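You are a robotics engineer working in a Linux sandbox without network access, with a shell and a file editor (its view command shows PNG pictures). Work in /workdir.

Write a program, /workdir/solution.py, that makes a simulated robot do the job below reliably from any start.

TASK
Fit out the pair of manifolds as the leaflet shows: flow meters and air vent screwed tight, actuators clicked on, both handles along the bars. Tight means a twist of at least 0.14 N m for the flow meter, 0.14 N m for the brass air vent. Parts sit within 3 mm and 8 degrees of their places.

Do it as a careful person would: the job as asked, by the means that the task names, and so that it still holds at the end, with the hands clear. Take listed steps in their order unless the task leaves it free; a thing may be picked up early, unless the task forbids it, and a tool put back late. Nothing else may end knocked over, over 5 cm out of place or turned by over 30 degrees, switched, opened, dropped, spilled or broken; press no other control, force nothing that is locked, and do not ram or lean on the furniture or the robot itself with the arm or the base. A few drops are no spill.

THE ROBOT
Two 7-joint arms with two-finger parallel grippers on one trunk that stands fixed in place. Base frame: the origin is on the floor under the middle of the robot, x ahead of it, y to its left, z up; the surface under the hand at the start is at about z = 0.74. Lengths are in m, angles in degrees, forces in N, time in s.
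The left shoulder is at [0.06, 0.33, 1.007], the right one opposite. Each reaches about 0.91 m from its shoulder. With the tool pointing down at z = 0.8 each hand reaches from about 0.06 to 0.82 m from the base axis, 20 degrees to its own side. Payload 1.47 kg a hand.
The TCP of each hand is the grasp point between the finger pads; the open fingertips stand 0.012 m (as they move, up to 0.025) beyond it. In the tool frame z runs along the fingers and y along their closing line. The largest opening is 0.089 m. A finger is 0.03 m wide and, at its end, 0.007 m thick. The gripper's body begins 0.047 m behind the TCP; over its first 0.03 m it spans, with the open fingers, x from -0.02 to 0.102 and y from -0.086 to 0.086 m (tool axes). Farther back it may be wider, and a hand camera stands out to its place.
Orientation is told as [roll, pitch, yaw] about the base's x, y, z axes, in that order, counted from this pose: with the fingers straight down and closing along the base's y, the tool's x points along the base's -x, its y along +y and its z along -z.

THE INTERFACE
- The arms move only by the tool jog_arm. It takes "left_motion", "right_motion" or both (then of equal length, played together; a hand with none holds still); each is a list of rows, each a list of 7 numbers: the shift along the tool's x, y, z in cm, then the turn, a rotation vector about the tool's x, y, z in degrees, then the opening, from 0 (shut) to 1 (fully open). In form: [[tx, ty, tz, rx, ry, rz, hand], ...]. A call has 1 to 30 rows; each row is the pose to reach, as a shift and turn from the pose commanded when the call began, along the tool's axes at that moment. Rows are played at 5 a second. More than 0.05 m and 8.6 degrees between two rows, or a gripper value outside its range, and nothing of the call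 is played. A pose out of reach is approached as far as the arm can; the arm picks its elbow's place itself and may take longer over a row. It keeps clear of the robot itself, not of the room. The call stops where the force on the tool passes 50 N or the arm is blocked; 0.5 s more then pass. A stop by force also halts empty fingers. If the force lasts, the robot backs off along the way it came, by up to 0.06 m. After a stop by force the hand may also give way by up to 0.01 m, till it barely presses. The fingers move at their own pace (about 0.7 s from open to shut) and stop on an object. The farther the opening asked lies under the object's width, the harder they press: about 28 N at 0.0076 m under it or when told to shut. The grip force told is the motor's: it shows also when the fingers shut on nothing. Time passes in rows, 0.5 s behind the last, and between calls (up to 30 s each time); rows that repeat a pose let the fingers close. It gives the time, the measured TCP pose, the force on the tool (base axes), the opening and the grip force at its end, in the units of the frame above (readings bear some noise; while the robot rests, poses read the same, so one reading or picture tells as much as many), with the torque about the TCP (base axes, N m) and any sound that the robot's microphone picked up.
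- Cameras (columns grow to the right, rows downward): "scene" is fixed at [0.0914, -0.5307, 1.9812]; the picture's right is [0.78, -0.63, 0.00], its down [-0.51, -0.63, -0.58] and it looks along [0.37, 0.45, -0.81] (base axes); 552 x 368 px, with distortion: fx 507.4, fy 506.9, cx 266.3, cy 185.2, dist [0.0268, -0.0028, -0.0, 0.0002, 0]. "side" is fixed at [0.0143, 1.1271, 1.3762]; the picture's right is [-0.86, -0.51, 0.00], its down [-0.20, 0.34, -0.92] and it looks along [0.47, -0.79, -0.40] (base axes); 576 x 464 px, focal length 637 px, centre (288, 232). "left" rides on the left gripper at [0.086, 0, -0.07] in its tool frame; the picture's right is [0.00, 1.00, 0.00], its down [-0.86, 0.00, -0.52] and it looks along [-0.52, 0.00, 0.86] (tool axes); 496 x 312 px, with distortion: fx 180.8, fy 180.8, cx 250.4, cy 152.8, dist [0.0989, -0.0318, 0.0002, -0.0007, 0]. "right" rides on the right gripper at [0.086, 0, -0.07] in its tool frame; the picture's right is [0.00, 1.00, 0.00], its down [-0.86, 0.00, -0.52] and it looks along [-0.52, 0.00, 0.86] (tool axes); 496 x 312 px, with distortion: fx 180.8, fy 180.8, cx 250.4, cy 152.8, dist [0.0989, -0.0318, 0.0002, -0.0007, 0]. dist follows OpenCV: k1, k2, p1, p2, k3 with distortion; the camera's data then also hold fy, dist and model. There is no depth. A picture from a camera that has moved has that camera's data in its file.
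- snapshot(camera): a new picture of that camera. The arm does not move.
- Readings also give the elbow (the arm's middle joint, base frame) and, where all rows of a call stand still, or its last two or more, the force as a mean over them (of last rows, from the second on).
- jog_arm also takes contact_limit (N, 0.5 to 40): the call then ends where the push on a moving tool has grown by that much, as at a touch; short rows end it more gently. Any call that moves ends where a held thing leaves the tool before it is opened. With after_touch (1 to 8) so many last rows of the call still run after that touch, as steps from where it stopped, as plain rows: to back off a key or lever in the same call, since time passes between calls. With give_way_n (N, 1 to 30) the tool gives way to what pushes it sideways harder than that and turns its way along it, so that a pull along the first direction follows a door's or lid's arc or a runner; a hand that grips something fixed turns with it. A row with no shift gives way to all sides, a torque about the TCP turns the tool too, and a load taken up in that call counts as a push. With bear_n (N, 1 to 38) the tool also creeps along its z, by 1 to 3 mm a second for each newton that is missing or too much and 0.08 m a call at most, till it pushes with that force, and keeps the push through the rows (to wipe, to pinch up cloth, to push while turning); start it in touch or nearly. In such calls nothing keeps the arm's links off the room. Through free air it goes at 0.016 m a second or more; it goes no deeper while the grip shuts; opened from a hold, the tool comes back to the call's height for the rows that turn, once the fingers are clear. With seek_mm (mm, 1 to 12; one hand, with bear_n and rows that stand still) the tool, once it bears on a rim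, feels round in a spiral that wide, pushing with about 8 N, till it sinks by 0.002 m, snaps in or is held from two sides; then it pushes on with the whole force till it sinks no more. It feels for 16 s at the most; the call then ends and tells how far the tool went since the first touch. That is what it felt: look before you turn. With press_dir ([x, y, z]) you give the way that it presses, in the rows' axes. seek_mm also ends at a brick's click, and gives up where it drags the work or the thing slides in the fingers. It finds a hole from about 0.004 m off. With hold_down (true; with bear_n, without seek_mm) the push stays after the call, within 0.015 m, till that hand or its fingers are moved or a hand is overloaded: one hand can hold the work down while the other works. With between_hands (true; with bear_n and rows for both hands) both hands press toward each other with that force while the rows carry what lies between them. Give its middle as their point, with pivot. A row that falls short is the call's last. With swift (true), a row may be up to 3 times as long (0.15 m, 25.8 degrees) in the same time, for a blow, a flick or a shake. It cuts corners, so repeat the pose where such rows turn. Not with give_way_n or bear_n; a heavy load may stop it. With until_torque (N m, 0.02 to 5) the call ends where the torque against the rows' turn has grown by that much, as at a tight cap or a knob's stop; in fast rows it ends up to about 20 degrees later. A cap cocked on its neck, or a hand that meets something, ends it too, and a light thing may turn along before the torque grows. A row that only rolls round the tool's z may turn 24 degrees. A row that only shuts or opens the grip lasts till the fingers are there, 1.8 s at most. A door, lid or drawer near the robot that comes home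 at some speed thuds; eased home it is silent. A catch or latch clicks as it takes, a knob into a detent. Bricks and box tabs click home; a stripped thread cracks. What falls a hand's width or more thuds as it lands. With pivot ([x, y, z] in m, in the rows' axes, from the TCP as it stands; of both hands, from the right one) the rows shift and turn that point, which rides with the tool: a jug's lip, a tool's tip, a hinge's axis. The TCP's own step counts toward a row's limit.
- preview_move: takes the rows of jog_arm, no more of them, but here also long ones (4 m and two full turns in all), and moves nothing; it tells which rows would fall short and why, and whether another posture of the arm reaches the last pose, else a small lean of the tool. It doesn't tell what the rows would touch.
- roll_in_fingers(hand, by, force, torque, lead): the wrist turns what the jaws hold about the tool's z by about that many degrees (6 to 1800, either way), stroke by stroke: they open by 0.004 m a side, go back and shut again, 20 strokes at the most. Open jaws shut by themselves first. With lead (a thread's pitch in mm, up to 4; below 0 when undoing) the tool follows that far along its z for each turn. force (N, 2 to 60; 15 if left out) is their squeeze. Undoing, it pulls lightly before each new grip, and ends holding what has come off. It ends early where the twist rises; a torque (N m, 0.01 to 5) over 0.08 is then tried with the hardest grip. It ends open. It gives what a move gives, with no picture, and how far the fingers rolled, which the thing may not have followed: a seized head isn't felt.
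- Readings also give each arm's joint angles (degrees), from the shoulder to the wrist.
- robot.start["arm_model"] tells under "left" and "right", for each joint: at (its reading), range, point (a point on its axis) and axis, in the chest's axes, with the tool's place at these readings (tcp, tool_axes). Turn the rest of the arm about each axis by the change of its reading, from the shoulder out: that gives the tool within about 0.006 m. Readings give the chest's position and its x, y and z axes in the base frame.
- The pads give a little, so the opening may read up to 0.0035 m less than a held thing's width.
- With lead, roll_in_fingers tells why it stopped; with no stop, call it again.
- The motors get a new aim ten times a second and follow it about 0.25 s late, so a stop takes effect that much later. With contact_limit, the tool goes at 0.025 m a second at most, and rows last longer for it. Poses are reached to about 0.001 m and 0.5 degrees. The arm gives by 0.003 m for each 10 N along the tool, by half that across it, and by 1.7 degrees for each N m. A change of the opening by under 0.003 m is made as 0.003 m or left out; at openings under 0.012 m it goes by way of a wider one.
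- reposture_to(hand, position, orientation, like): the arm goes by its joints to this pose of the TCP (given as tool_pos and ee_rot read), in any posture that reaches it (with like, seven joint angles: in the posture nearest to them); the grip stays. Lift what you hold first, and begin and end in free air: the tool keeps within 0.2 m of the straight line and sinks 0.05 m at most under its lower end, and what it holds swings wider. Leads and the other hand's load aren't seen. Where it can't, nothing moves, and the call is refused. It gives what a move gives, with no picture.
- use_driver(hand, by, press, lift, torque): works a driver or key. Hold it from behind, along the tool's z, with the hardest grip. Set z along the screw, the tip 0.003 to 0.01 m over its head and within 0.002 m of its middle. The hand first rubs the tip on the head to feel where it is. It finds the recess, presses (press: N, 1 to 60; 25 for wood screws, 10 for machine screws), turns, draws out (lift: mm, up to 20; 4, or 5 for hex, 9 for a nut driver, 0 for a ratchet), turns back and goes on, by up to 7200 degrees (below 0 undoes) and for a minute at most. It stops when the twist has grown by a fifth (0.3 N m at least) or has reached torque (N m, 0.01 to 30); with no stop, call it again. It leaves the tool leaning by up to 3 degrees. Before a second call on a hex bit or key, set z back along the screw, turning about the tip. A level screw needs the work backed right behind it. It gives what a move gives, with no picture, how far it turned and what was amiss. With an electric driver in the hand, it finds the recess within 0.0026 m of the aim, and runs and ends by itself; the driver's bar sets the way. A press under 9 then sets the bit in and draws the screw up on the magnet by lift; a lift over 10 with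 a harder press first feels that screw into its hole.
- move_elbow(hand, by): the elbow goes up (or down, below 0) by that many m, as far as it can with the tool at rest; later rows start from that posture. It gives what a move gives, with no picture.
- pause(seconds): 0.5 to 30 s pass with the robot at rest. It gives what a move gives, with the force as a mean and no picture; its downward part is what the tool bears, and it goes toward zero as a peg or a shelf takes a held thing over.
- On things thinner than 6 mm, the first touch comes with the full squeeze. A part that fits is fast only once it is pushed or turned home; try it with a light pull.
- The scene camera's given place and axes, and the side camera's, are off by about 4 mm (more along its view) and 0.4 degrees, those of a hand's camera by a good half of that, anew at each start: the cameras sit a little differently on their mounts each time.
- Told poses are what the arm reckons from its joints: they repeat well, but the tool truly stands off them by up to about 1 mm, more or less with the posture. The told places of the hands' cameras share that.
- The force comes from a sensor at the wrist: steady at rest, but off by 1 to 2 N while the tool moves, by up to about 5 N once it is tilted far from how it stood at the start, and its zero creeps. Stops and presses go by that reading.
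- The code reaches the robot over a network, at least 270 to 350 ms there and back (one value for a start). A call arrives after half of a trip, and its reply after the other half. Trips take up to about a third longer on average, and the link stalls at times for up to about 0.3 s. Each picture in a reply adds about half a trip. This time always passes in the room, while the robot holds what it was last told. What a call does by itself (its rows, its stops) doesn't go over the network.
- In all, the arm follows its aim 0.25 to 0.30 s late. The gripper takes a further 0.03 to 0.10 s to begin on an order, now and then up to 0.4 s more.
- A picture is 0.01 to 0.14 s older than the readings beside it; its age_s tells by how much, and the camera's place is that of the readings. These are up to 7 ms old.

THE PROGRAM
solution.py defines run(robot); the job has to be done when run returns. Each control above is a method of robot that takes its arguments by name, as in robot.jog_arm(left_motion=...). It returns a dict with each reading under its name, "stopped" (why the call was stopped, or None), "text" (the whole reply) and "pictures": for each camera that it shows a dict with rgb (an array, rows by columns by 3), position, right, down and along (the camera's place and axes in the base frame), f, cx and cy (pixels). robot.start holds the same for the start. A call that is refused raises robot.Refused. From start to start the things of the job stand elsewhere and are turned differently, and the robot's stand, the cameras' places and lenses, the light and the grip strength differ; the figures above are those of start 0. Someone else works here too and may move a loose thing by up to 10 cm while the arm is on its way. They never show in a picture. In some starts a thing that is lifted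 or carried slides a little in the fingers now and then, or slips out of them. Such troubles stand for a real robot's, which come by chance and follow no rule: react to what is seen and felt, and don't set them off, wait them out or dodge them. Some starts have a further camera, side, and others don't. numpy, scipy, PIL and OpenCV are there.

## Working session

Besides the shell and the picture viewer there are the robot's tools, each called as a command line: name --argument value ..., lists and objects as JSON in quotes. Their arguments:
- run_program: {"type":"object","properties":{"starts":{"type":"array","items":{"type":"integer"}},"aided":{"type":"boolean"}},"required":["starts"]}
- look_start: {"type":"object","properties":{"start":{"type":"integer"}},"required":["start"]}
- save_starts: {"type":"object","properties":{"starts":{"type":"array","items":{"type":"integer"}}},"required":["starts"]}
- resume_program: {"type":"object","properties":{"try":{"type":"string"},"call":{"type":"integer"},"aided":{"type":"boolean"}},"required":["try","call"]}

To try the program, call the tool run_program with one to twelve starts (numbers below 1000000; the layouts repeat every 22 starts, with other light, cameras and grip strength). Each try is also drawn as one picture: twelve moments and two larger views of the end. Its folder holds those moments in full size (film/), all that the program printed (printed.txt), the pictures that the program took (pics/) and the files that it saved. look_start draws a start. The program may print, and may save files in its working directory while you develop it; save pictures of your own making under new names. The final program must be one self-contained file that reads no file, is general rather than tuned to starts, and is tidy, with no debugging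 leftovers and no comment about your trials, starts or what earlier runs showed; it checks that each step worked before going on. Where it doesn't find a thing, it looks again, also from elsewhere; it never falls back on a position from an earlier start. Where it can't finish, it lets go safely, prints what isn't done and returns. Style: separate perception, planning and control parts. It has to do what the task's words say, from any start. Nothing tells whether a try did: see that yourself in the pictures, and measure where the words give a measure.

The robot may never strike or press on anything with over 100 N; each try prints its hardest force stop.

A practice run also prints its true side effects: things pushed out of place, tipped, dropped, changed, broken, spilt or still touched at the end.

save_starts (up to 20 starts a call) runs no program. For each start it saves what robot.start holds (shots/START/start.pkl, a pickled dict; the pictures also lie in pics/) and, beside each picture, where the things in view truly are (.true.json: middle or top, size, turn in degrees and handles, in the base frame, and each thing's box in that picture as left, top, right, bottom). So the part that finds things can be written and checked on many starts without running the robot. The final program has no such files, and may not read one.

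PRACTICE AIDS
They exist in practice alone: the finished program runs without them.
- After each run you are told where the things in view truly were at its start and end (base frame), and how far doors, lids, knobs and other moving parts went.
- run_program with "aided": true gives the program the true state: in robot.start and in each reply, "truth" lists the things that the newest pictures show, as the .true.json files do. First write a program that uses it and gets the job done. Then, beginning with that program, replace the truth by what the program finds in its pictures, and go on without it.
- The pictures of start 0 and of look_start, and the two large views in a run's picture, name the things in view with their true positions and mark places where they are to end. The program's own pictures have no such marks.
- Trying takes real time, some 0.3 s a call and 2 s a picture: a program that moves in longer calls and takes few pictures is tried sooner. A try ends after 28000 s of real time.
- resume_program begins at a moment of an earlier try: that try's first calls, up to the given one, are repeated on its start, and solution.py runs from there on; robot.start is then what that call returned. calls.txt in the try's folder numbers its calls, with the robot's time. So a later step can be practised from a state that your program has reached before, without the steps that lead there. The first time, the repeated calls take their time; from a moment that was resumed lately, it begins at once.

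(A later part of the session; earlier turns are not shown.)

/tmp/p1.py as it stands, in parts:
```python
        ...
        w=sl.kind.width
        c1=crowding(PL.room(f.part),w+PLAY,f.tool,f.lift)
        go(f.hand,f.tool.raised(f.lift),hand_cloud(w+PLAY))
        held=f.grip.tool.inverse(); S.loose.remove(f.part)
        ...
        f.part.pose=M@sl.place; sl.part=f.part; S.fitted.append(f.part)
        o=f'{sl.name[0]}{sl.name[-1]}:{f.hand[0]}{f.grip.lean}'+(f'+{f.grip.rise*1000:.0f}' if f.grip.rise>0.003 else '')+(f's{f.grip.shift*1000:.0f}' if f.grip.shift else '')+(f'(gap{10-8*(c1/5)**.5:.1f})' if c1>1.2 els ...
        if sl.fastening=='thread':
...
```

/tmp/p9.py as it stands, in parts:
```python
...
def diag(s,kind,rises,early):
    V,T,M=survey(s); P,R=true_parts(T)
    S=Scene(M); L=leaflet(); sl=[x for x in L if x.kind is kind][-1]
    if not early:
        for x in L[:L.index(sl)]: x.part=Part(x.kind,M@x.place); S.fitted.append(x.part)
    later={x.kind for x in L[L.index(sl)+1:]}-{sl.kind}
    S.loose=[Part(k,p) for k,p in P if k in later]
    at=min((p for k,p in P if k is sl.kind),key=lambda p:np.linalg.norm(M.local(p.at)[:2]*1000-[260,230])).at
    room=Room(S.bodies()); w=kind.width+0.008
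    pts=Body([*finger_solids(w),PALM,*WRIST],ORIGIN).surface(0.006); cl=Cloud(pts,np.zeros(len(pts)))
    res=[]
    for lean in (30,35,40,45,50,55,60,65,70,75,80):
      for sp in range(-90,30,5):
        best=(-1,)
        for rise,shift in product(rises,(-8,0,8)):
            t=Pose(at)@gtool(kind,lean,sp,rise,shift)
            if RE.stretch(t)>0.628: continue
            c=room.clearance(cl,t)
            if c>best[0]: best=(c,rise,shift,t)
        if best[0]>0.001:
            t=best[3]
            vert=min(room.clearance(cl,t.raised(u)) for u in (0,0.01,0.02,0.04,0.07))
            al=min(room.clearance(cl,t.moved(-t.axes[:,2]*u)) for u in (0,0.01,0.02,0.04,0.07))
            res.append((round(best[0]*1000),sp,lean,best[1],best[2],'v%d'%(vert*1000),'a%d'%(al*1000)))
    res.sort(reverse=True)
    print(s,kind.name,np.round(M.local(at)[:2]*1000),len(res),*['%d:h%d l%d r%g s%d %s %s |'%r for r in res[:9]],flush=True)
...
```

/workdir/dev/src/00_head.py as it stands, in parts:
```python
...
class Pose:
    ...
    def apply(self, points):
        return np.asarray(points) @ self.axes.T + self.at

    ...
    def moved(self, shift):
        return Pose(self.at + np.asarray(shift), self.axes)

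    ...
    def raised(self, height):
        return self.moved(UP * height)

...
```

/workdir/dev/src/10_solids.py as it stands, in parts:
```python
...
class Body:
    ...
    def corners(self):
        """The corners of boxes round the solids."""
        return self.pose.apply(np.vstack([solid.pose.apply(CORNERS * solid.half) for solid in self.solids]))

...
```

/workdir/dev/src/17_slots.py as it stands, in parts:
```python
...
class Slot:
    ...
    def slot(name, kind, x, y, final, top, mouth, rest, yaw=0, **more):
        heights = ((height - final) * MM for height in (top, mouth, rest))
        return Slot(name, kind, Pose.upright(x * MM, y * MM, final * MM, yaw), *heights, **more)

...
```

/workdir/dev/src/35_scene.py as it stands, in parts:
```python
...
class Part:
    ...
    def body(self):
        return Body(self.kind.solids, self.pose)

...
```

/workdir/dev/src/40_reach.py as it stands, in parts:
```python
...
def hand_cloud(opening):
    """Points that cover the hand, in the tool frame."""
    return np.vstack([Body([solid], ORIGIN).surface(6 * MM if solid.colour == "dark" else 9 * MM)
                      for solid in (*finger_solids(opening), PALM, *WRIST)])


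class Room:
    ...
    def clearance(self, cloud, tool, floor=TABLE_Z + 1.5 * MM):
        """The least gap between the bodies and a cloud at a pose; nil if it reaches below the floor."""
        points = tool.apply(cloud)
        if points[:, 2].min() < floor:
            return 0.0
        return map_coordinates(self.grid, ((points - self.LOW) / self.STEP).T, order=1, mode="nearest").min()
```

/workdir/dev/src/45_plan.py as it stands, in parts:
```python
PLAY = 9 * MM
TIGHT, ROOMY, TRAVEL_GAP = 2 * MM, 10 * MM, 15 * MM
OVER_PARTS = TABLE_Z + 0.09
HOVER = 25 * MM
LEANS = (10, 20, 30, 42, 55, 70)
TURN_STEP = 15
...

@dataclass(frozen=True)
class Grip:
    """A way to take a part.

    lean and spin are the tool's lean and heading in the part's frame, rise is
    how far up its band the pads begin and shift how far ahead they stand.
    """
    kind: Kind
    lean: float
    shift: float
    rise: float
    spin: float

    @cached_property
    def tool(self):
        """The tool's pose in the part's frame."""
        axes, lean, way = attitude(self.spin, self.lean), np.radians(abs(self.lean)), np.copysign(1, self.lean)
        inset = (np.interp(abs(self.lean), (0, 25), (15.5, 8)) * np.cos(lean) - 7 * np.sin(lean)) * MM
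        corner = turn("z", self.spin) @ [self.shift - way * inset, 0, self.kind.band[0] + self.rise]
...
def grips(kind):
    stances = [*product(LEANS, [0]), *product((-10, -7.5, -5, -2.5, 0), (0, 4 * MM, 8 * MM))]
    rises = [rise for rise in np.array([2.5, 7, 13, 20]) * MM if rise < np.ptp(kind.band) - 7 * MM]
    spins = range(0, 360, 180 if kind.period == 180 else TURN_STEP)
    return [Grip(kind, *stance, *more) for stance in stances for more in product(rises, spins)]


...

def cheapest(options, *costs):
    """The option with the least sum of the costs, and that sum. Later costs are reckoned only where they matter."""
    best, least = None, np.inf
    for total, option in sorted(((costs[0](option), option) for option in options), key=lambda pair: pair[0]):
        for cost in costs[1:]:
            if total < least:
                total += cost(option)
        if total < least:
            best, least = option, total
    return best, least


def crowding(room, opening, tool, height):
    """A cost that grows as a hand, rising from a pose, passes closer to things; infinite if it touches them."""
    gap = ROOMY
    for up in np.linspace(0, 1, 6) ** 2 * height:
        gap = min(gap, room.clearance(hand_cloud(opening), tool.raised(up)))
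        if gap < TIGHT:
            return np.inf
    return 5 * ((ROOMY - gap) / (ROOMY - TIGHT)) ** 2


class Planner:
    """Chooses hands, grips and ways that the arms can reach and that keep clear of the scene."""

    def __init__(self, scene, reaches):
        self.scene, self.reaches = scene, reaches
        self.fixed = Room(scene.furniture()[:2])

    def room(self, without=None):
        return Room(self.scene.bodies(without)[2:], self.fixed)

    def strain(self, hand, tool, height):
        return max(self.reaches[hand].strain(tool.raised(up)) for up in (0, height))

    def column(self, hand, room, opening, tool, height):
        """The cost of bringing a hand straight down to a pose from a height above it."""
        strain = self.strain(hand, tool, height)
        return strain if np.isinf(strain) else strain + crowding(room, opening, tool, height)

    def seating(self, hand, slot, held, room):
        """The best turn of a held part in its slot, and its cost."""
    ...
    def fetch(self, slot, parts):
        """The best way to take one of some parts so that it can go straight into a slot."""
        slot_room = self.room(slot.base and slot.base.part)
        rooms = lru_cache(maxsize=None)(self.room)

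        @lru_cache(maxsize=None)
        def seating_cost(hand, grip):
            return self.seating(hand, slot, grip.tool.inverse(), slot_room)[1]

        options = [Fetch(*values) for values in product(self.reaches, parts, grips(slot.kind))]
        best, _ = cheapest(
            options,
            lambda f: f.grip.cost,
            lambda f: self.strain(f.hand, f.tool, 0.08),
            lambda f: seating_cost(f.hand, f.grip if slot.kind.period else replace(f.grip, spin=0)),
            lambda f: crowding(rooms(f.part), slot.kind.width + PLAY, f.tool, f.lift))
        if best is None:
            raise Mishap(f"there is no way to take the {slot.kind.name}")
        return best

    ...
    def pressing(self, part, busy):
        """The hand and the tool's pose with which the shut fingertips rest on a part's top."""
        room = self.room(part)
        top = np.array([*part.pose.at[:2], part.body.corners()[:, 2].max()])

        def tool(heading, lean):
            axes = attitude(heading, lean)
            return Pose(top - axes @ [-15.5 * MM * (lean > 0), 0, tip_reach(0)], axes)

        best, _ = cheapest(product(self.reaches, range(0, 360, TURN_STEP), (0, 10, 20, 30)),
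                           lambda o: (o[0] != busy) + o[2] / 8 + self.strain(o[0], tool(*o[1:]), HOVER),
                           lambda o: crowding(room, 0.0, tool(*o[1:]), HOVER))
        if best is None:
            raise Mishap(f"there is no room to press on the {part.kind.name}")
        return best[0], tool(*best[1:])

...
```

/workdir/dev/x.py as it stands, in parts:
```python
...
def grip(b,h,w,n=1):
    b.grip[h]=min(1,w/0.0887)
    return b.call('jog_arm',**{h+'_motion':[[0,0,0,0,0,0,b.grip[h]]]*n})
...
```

```bash
cd /workdir; sed -i 's/cl=Cloud(pts,np.zeros(len(pts)))/cl=pts/' /tmp/p9.py; export OMP_NUM_THREADS=1; python /tmp/p9.py "[23,24,25,33]" "[]" & python /tmp/p9.py "[42,43,29,31]" "[]"; wait
```

```text
23 lock ring [236. 251.] 20 24:h-40 l70 r7 s8 v3 a23 | 24:h-45 l70 r7 s8 v4 a24 | 24:h-45 l65 r2.5 s8 v4 a24 | 23:h-40 l65 r2.5 s8 v3 a22 | 23:h-45 l60 r2.5 s8 v3 a22 | 20:h-35 l70 r7 s8 v2 a19 | 18:h-40 l60 r2.5 s8 v3 a18 | 17:h-35 l65 r2.5 s8 v2 a16 | 14:h-35 l60 r2.5 s8 v2 a13 |
42 lock ring [223. 240.] 19 24:h-50 l70 r7 s8 v-4 a23 | 23:h-50 l65 r2.5 s8 v0 a23 | 22:h-45 l70 r7 s8 v-4 a22 | 21:h-50 l60 r2.5 s8 v0 a20 | 19:h-45 l65 r2.5 s8 v-1 a18 | 17:h-50 l55 r2.5 s8 v0 a16 | 16:h-40 l70 r7 s8 v-4 a15 | 15:h-45 l60 r2.5 s8 v-1 a14 | 13:h-40 l65 r2.5 s8 v-2 a12 |
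24 lock ring [250. 248.] 12 19:h-40 l70 r7 s8 v0 a8 | 19:h-40 l65 r2.5 s8 v1 a19 | 16:h-35 l70 r7 s8 v-1 a13 | 16:h-40 l60 r2.5 s8 v1 a15 | 13:h-35 l65 r2.5 s8 v0 a12 | 10:h-35 l60 r2.5 s8 v-1 a9 | 9:h-30 l70 r7 s8 v-3 a9 | 7:h-30 l65 r2.5 s8 v-4 a6 | 5:h-35 l55 r2.5 s8 v-3 a5 |
43 lock ring [229. 259.] 32 24:h-45 l55 r2.5 s8 v10 a23 | 23:h-45 l60 r7 s0 v4 a22 | 22:h-40 l60 r7 s8 v9 a21 | 21:h-45 l50 r2.5 s8 v10 a21 | 20:h-35 l65 r2.5 s0 v5 a17 | 19:h-35 l60 r2.5 s8 v8 a18 | 19:h-40 l65 r2.5 s-8 v1 a14 | 19:h-40 l55 r2.5 s8 v9 a19 | 18:h-30 l65 r2.5 s8 v6 a18 |
25 lock ring [227. 251.] 27 24:h-40 l70 r7 s8 v3 a18 | 24:h-45 l70 r7 s8 v4 a24 | 24:h-45 l65 r2.5 s8 v3 a24 | 24:h-45 l60 r2.5 s8 v3 a23 | 24:h-50 l70 r7 s8 v5 a24 | 24:h-50 l65 r2.5 s8 v4 a24 | 24:h-50 l60 r7 s8 v3 a24 | 22:h-40 l65 r2.5 s8 v2 a22 | 19:h-40 l60 r2.5 s8 v3 a19 |
29 lock ring [219. 260.] 40 24:h-45 l50 r2.5 s8 v11 a23 | 24:h-50 l50 r7 s8 v10 a24 | 23:h-45 l55 r7 s8 v10 a22 | 23:h-50 l55 r7 s0 v5 a23 | 20:h-45 l45 r2.5 s8 v10 a20 | 19:h-40 l55 r7 s8 v9 a19 | 19:h-45 l60 r7 s-8 v0 a19 | 19:h-50 l60 r7 s0 v6 a19 | 18:h-40 l50 r2.5 s8 v10 a18 |
33 lock ring [223. 259.] 40 24:h-35 l70 r7 s8 v10 a17 | 24:h-40 l70 r7 s8 v11 a24 | 24:h-40 l65 r2.5 s8 v10 a24 | 24:h-40 l60 r2.5 s8 v9 a23 | 24:h-45 l70 r7 s-8 v1 a24 | 24:h-45 l65 r2.5 s0 v6 a24 | 24:h-45 l60 r2.5 s8 v10 a24 | 24:h-45 l55 r2.5 s8 v10 a23 | 24:h-50 l70 r7 s0 v7 a18 |
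31 lock ring [234. 258.] 28 24:h-45 l60 r7 s8 v9 a23 | 23:h-45 l55 r2.5 s8 v8 a23 | 22:h-40 l60 r2.5 s8 v8 a22 | 22:h-45 l65 r7 s0 v4 a22 | 21:h-40 l65 r7 s8 v9 a20 | 20:h-30 l70 r7 s8 v5 a19 | 19:h-35 l65 r2.5 s8 v8 a18 | 18:h-40 l55 r2.5 s8 v8 a17 | 17:h-30 l65 r2.5 s8 v3 a17 |
```

```bash
cd /workdir; python - <<'E'
p='dev/src/45_plan.py'; s=open(p).read()
a=s.index('@dataclass(frozen=True)\nclass Fetch'); b=s.index('def cheapest')
s=s[:a]+'''@dataclass(frozen=True)
class Fetch:
    """Which hand takes which part and how. The last back metres of its way run along the fingers."""
    hand: str
    part: Part
    grip: Grip
    back: float

    def way(self):
        """The tool's poses from the grip to where the fingertips are over all loose parts."""
        tool = self.part.pose @ self.grip.tool
        drawn = tool.moved(-self.back * tool.axes[:, 2])
        lowest = drawn.apply(hand_cloud(self.grip.kind.width))[:, 2].min()
        level = max(OVER_PARTS, self.part.body.corners()[:, 2].max() + 15 * MM) + 3 * MM
        return [tool, *[drawn] * bool(self.back), drawn.raised(level - lowest)]


'''+s[b:]
a=s.index('def crowding'); b=s.index('class Planner')
s=s[:a]+'''def crowding(room, opening, way):
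    """A cost that grows as a hand passes closer to things on a way that only shifts it; infinite if too close."""
    gap = ROOMY
    for start, end in zip(way, way[1:]):
        for shift in np.linspace(0, end.at - start.at, 2 + int(np.linalg.norm(end.at - start.at) / (14 * MM))):
            gap = min(gap, room.clearance(hand_cloud(opening), start.moved(shift)))
            if gap < TIGHT:
                return np.inf
    return 5 * ((ROOMY - gap) / (ROOMY - TIGHT)) ** 2


'''+s[b:]
s=s.replace('''    def strain(self, hand, tool, height):
        return max(self.reaches[hand].strain(tool.raised(up)) for up in (0, height))

    def column(self, hand, room, opening, tool, height):
        """The cost of bringing a hand straight down to a pose from a height above it."""
        strain = self.strain(hand, tool, height)
        return strain if np.isinf(strain) else strain + crowding(room, opening, tool, height)
''','''    def column(self, hand, room, opening, tool, height):
        """The cost of bringing a hand straight down to a pose from a height above it."""
        way = [tool, tool.raised(height)]
        strain = max(map(self.reaches[hand].strain, way))
        return strain if np.isinf(strain) else strain + crowding(room, opening, way)
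''')
s=s.replace('''        options = [Fetch(*values) for values in product(self.reaches, parts, grips(slot.kind))]
        best, _ = cheapest(
            options,
            lambda f: f.grip.cost,
            lambda f: self.strain(f.hand, f.tool, 0.08),
''','''        options = [Fetch(hand, part, grip, back) for hand, part, grip in product(self.reaches, parts, grips(slot.kind))
                   for back in (0, 45 * MM)[:1 + (grip.lean > 0)]]
        best, _ = cheapest(
            options,
            lambda f: f.grip.cost + bool(f.back) / 2,
            lambda f: self.reaches[f.hand].strain(f.part.pose @ f.grip.tool),
''')
s=s.replace('''            lambda f: crowding(rooms(f.part), slot.kind.width + PLAY, f.tool, f.lift))''','''            lambda f: self.reaches[f.hand].strain(f.way()[-1]) / 10,
            lambda f: crowding(rooms(f.part), slot.kind.width + PLAY, f.way()))''')
s=s.replace('''                           lambda o: (o[0] != busy) + o[2] / 8 + self.strain(o[0], tool(*o[1:]), HOVER),
                           lambda o: crowding(room, 0.0, tool(*o[1:]), HOVER))''','''                           lambda o: (o[0] != busy) + o[2] / 8,
                           lambda o: self.column(o[0], room, 0.0, tool(*o[1:]), HOVER))''')
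s=s.replace("LEANS = (10, 20, 30, 42, 55, 70)","LEANS = (10, 20, 30, 40, 50, 60, 70)")
open(p,'w').write(s)
s=open('/tmp/p1.py').read()
s=s.replace("f.tool,f.lift)","f.way())").replace("f.tool.raised(f.lift)","f.way()[-1]").replace("(f's{f.grip.shift","'b'*bool(f.back)+(f's{f.grip.shift")
open('/tmp/p1.py','w').write(s)
E
export OMP_NUM_THREADS=1; python /tmp/p1.py "range(22,44,2)" > /tmp/o1 & python /tmp/p1.py "range(23,44,2)" > /tmp/o2; wait; sort /tmp/o1 /tmp/o2 | cut -d' ' -f1-3,9-
```

```text
22 9s 4 l4:l30 l3:l20 l2:l50 l1:l-10+7s8(gap2.2) a4:r0/r0 a3:l0/l0 a2:l0/l0 a1:l0/l0 br:r0 rr:r0 be:l0+7 re:l0+7
23 9s 4 l4:l30 l3:l20+7 l2:l40b l1:l70+7b a4:r0/r0 a3:l0/l0 a2:l0/l0 a1:l-10/l0 br:r0 rr:r10 be:l0+7 re:l0+7
24 8s 4 l4:l30 l3:l20 l2:l30b l1:l70+7b(gap5.4) a4:l0/l0 a3:l0/l0 a2:l0/l0 a1:l0/l0 br:r0 rr:r0 be:l10+7 re:l0+7
25 7s 4 l4:l30 l3:l20 l2:l20 l1:l60b a4:l0/l0 a3:l0/l0 a2:l0/l0 a1:l0/l0 br:r0 rr:r0 be:l0+7 re:l0+7
26 8s 4 l4:l30 l3:l20 l2:l30+7 l1:l40b a4:l0/l0 a3:l0/l0 a2:l0/l0 a1:l0/l0 br:r0 rr:r10 be:l10+7 re:l0+7
27 9s 4 l4:l10 l3:l10 l2:l0 l1:l-5+7s4 a4:l0/l0 a3:l0/l0 a2:l0/l0 a1:l0/l0 br:r0 rr:r0 be:l30+7 re:l0+7
28 9s 4 l4:l30 l3:l20 l2:l10 l1:l50 a4:l0/l0 a3:l0/l0 a2:l0/l0 a1:l-10(gap5.1)/l0 br:r0 rr:r10 be:l0+7 re:l0+7
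29 9s 4 l4:l30 l3:l20 l2:l30+7 l1:l50b a4:r0/r0 a3:l0/l0 a2:l0/l0 a1:l10b/l0 br:r0 rr:r10 be:l30+7 re:l0+7
30 9s 4 l4:l30 l3:l20 l2:l10 l1:l30b a4:l0/l0 a3:l0/l0 a2:l0/l0 a1:l-7.5s8/l0 br:r0 rr:r10 be:l0+7 re:l0+7
31 9s 4 l4:l30 l3:l20 l2:l40 l1:l60b a4:l0/l0 a3:l0/l0 a2:l0/l0 a1:l-10/l0 br:r0 rr:r10 be:l30+7 re:l0+7
32 8s 4 l4:l30 l3:l20 l2:l10 l1:l30 a4:l0/l0 a3:l0/l0 a2:l0/l0 a1:l0/l0 br:r0 rr:r10 be:l40+7 re:l0+7
33 8s 4 l4:l30 l3:l20 l2:l30+7 l1:l60b a4:l0/l0 a3:l0/l0 a2:l0/l0 a1:l0/l0 br:r0 rr:r10 be:l10+7 re:l0+7
34 9s 4 l4:l20 l3:l20 l2:l10 l1:l50 a4:l0/l0 a3:l0/l0 a2:l0/l0 a1:l-2.5s8/l0 br:r0 rr:r0 be:l0+7 re:l0+7
35 10s 4 l4:l0 l3:l0 l2:l30 l1:l-5+7s8(gap5.5) a4:l0/l0 a3:l0/l0 a2:l0/l0 a1:l0/l0 br:r0 rr:r10 be:l10+7 re:l0+7
36 8s 4 l4:l20 l3:l10 l2:l50 l1:l50+7b(gap5.5) a4:l0/l0 a3:l0/l0 a2:l0/l0 a1:l0/l0 br:r0 rr:r10 be:l10+7 re:l0+7
37 9s 4 l4:l30 l3:l30 l2:l50 l1:l-5+7s8(gap5.2) a4:r0/r0 a3:l0/l0 a2:l0/l0 a1:l0/l0 br:r0 rr:r10 be:l0+7 re:l0+7
38 8s 4 l4:l30 l3:l20 l2:l10 l1:l10 a4:l0/l0 a3:l0/l0 a2:l0/l0 a1:l-10s4/l0 br:r50 rr:r30(s2.4) be:l0+7 re:l0+7
39 8s 4 l4:l30 l3:l20 l2:l10 l1:l10 a4:l0/l0 a3:l0/l0 a2:l0/l0 a1:l-10/l0 br:r0 rr:r10 be:l0+7 re:l0+7
40 10s 4 l4:l20 l3:l20 l2:l40b l1:l-5+7s8(gap3.2) a4:r0/r0 a3:l0/l0 a2:l0/l0 a1:l0/l0 br:r0 rr:r0 be:l0+7 re:l0+7
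41 7s 4 l4:l30 l3:l20 l2:l10 l1:l60 a4:l0/l0 a3:l0/l0 a2:l0/l0 a1:l0/l0 br:r0 rr:r10 be:l40+7 re:l0+7
42 8s 4 l4:l30 l3:l30+7 l2:l50 l1:l60b a4:l0/l0 a3:l0/l0 a2:l0/l0 a1:l0/l0 br:r0 rr:r10 be:l0+7 re:l0+7
43 8s 4 l4:l30 l3:l40 l2:l10 l1:l60b a4:l0/l0 a3:l0/l0 a2:l0/l0 a1:l0/l0 br:r0 rr:r10 be:l20+7 re:l0+7
```

```bash
cd /workdir; ls; ls dev dev/src; wc -l dev/src/*.py; cat dev/src/00_head.py dev/src/10_solids.py
```

```text
dev
pics
runs
shots
solution.py
start0
v
dev:
base.py
cam.py
e1.py
e10.py
e11.py
e2.py
e3.py
e4.py
e5.py
e6.py
e7.py
e8.py
e9.py
lib.py
mont.py
src
x.py

dev/src:
00_head.py
10_solids.py
15_models.py
17_slots.py
20_view.py
25_manifold.py
30_sketch.py
35_scene.py
38_closeups.py
40_reach.py
45_plan.py
   89 dev/src/00_head.py
  158 dev/src/10_solids.py
  136 dev/src/15_models.py
   47 dev/src/17_slots.py
  180 dev/src/20_view.py
   81 dev/src/25_manifold.py
  128 dev/src/30_sketch.py
  139 dev/src/35_scene.py
   31 dev/src/38_closeups.py
  104 dev/src/40_reach.py
  203 dev/src/45_plan.py
 1296 total
"""Fit out a pair of heating manifolds as their leaflet shows.

The file has five parts: shapes (what the things look like), perception,
planning, control and the job itself. Lengths are in metres and angles in
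degrees unless a name says otherwise.
"""
from dataclasses import dataclass, field, replace
from functools import cached_property, lru_cache
from itertools import product

import cv2
import numpy as np
from scipy.ndimage import map_coordinates
from scipy.optimize import least_squares
from scipy.spatial.transform import Rotation

MM = 0.001
TABLE_Z = 0.74
UP = np.array([0.0, 0.0, 1.0])
TOOL_DOWN = np.diag([-1.0, 1.0, -1.0])


def turn_about(vector):
    """Rotation matrix of a rotation vector."""
    return cv2.Rodrigues(np.radians(np.asarray(vector, float)))[0]


def turn(axis, degrees):
    """Rotation matrix about the coordinate axis x, y or z."""
    return turn_about([degrees * (axis == name) for name in "xyz"])


def turn_vector(matrix):
    return Rotation.from_matrix(matrix).as_rotvec(degrees=True)


def wrap(degrees, period=360.0):
    """The equivalent angle that lies nearest to zero."""
    return (degrees + period / 2) % period - period / 2


def bearing(vector):
    """Direction of a vector seen from above."""
    return float(np.degrees(np.arctan2(vector[1], vector[0])))


@dataclass(frozen=True)
class Pose:
    """A rigid placement: an origin and a matrix whose columns are the axes."""
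    at: np.ndarray
    axes: np.ndarray = field(default_factory=lambda: np.eye(3))

    @staticmethod
    def upright(x, y, z, yaw=0.0):
        return Pose(np.array([x, y, z], float), turn("z", yaw))

    def apply(self, points):
        return np.asarray(points) @ self.axes.T + self.at

    def local(self, points):
        return (np.asarray(points) - self.at) @ self.axes

    def __matmul__(self, other):
        return Pose(self.apply(other.at), self.axes @ other.axes)

    def inverse(self):
        return Pose(-self.at @ self.axes, self.axes.T)

    def moved(self, shift):
        return Pose(self.at + np.asarray(shift), self.axes)

    def spun(self, rotation, about):
        """This pose after a rotation about a point, both in the outer frame."""
        return Pose(about + rotation @ (self.at - about), rotation @ self.axes)

    def raised(self, height):
        return self.moved(UP * height)

    @property
    def yaw(self):
        return bearing(self.axes[:, 0])

    @property
    def tilt(self):
        return float(np.degrees(np.arccos(np.clip(self.axes[2, 2], -1, 1))))


ORIGIN = Pose(np.zeros(3))


# ======================================================================
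# Shapes
# ======================================================================

CORNERS = np.array(list(product((-1.0, 1.0), repeat=3)))


def slab_span(origin, direction, half):
    """Ray parameters between which a coordinate lies within half of zero."""
    direction = np.where(np.abs(direction) < 1e-12, 1e-12, direction)
    a, b = (-half - origin) / direction, (half - origin) / direction
    return np.minimum(a, b), np.maximum(a, b)


def circle_span(origin, directions, radius):
    """Ray parameters between which rays are within radius of the z axis."""
    a = (directions[:, :2] ** 2).sum(1) + 1e-18
    b = directions[:, :2] @ origin[:2]
    disc = b * b - a * (origin[:2] @ origin[:2] - radius ** 2)
    root = np.sqrt(np.maximum(disc, 0))
    return (np.where(disc > 0, (-b - root) / a, np.inf),
            np.where(disc > 0, (-b + root) / a, -np.inf))


def circle(radius, z, step):
    angle = np.linspace(0, 2 * np.pi, max(8, int(2 * np.pi * radius / step)), endpoint=False)
    return np.c_[radius * np.cos(angle), radius * np.sin(angle), np.full_like(angle, z)]


class Tube:
    """A cylinder along z, possibly bored. Sizes are given in millimetres.

    edges names the outlines that are crisp enough to measure by: t for the
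    top rim, b for the bottom rim, s for the sides and i for the bore's rim.
    """

    def __init__(self, radius, z0, z1, colour, edges="", bore=0.0, at=(0, 0)):
        self.half = np.array([radius, radius, (z1 - z0) / 2]) * MM
        self.pose = Pose(np.array([at[0], at[1], (z0 + z1) / 2]) * MM)
        self.bore, self.colour, self.edges = bore * MM, colour, edges

    def first_hit(self, origin, directions, grow=0.0):
        origin = origin - self.pose.at
        near, far = slab_span(origin[2], directions[:, 2], self.half[2] + grow)
        enter, leave = circle_span(origin, directions, self.half[0] + grow)
        near, far = np.maximum(near, enter), np.minimum(far, leave)
        if self.bore:
            enter, leave = circle_span(origin, directions, self.bore - grow)
            near = np.where((enter <= near) & (near < leave), leave, near)
        return np.where((near < far) & (far > 0), near, np.inf)

    def distance(self, points):
        points = points - self.pose.at
        out = np.hypot(points[..., 0], points[..., 1]) - self.half[0]
        up = np.abs(points[..., 2]) - self.half[2]
        return np.hypot(np.maximum(out, 0), np.maximum(up, 0)) + np.minimum(np.maximum(out, up), 0)

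    def outline(self, eye, step):
        """Points on the measurable outlines and the outlines' directions there."""
        radius, _, top = self.half
        points, tangents = [np.zeros((0, 3))], [np.zeros((0, 3))]
        for key, size, z in (("t", radius, top), ("b", radius, -top), ("i", self.bore, top)):
            if key in self.edges:
                points.append(circle(size, z, step))
                tangents.append(np.cross(UP, points[-1]) / size)
        eye = eye - self.pose.at
        away = np.hypot(eye[0], eye[1])
        if "s" in self.edges and away > radius * 1.2:
            z = np.arange(step / 2 - top, top, step)
            for side in (-1, 1):
                angle = np.arctan2(eye[1], eye[0]) + side * np.arccos(radius / away)
                points.append(np.c_[np.tile(radius * np.array([np.cos(angle), np.sin(angle)]), (len(z), 1)), z])
                tangents.append(np.tile(UP, (len(z), 1)))
        return np.vstack(points) + self.pose.at, np.vstack(tangents)

    def surface(self, step):
        """Points that cover the wall."""
        radius, _, top = self.half
        levels = np.linspace(-top, top, int(np.ceil(2 * top / step)) + 1)
        return np.vstack([circle(radius, z, step) for z in levels]) + self.pose.at


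class Box:
    """A box between limits given in millimetres, pitched or rolled about its middle.

    edges is t to measure by the top face's outline and a for all edges.
    """

    def __init__(self, xs, ys, zs, colour, edges="", pitch=0.0, roll=0.0):
        limits = np.sort(np.array([xs, ys, zs], float), axis=1) * MM
        self.half = (limits[:, 1] - limits[:, 0]) / 2
        self.pose = Pose(limits.mean(1), turn_about([roll, pitch, 0]))
        self.colour, self.edges = colour, edges

    def first_hit(self, origin, directions, grow=0.0):
        near, far = slab_span(self.pose.local(origin), directions @ self.pose.axes, self.half + grow)
        near, far = near.max(1), far.min(1)
        return np.where((near < far) & (far > 0), near, np.inf)

    def distance(self, points):
        out = np.abs(self.pose.local(points)) - self.half
        return np.linalg.norm(np.maximum(out, 0), axis=-1) + np.minimum(out.max(-1), 0)

    def outline(self, eye, step):
        """Points on the measurable edges and the edges' directions there."""
        points, tangents = [np.zeros((0, 3))], [np.zeros((0, 3))]
        for axis, signs in product(range(3), product((-1.0, 1.0), repeat=2)):
            middle = np.insert(signs, axis, 0) * self.half
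            if self.edges == "a" or middle[2] > 0:
                count = max(1, int(2 * self.half[axis] / step))
                run = ((np.arange(count) + 0.5) / count * 2 - 1) * self.half[axis]
                points.append(middle + np.outer(run, np.eye(3)[axis]))
                tangents.append(np.tile(np.eye(3)[axis], (count, 1)))
        return self.pose.apply(np.vstack(points)), np.vstack(tangents) @ self.pose.axes.T

    def surface(self, step):
        """Points that cover the faces."""
        runs = [np.linspace(-h, h, int(np.ceil(2 * h / step)) + 1) for h in self.half]
        grid = np.stack(np.meshgrid(*runs, indexing="ij"), -1).reshape(-1, 3)
        return self.pose.apply(grid[(np.abs(grid) >= self.half - 1e-9).any(1)])


@dataclass(frozen=True)
class Body:
    """Solids at a pose."""
    solids: list
    pose: Pose

    def hits(self, eye, directions, grow=0.0):
        """For each solid and ray, the ray parameter of the first hit."""
        eye, directions = self.pose.local(eye), directions @ self.pose.axes
        return np.array([solid.first_hit(eye, directions, grow) for solid in self.solids])

    def hides(self, eye, points, grow):
        return (self.hits(eye, points - eye, grow) < 1).any(0)

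    def distance(self, points):
        points = self.pose.local(points)
        return np.min([solid.distance(points) for solid in self.solids], axis=0)

    def outline(self, eye, step):
        """Unhidden outline points and their directions, in the body's frame."""
        parts = [solid.outline(self.pose.local(eye), step) for solid in self.solids if solid.edges]
        points, tangents = (np.vstack(column) for column in zip(*parts))
        seen = ~self.hides(eye, self.pose.apply(points), -0.3 * MM)
        return points[seen], tangents[seen]

    def corners(self):
        """The corners of boxes round the solids."""
        return self.pose.apply(np.vstack([solid.pose.apply(CORNERS * solid.half) for solid in self.solids]))

    def surface(self, step):
        return self.pose.apply(np.vstack([solid.surface(step) for solid in self.solids]))

    def pieces(self):
        return [Body([solid], self.pose) for solid in self.solids]
```

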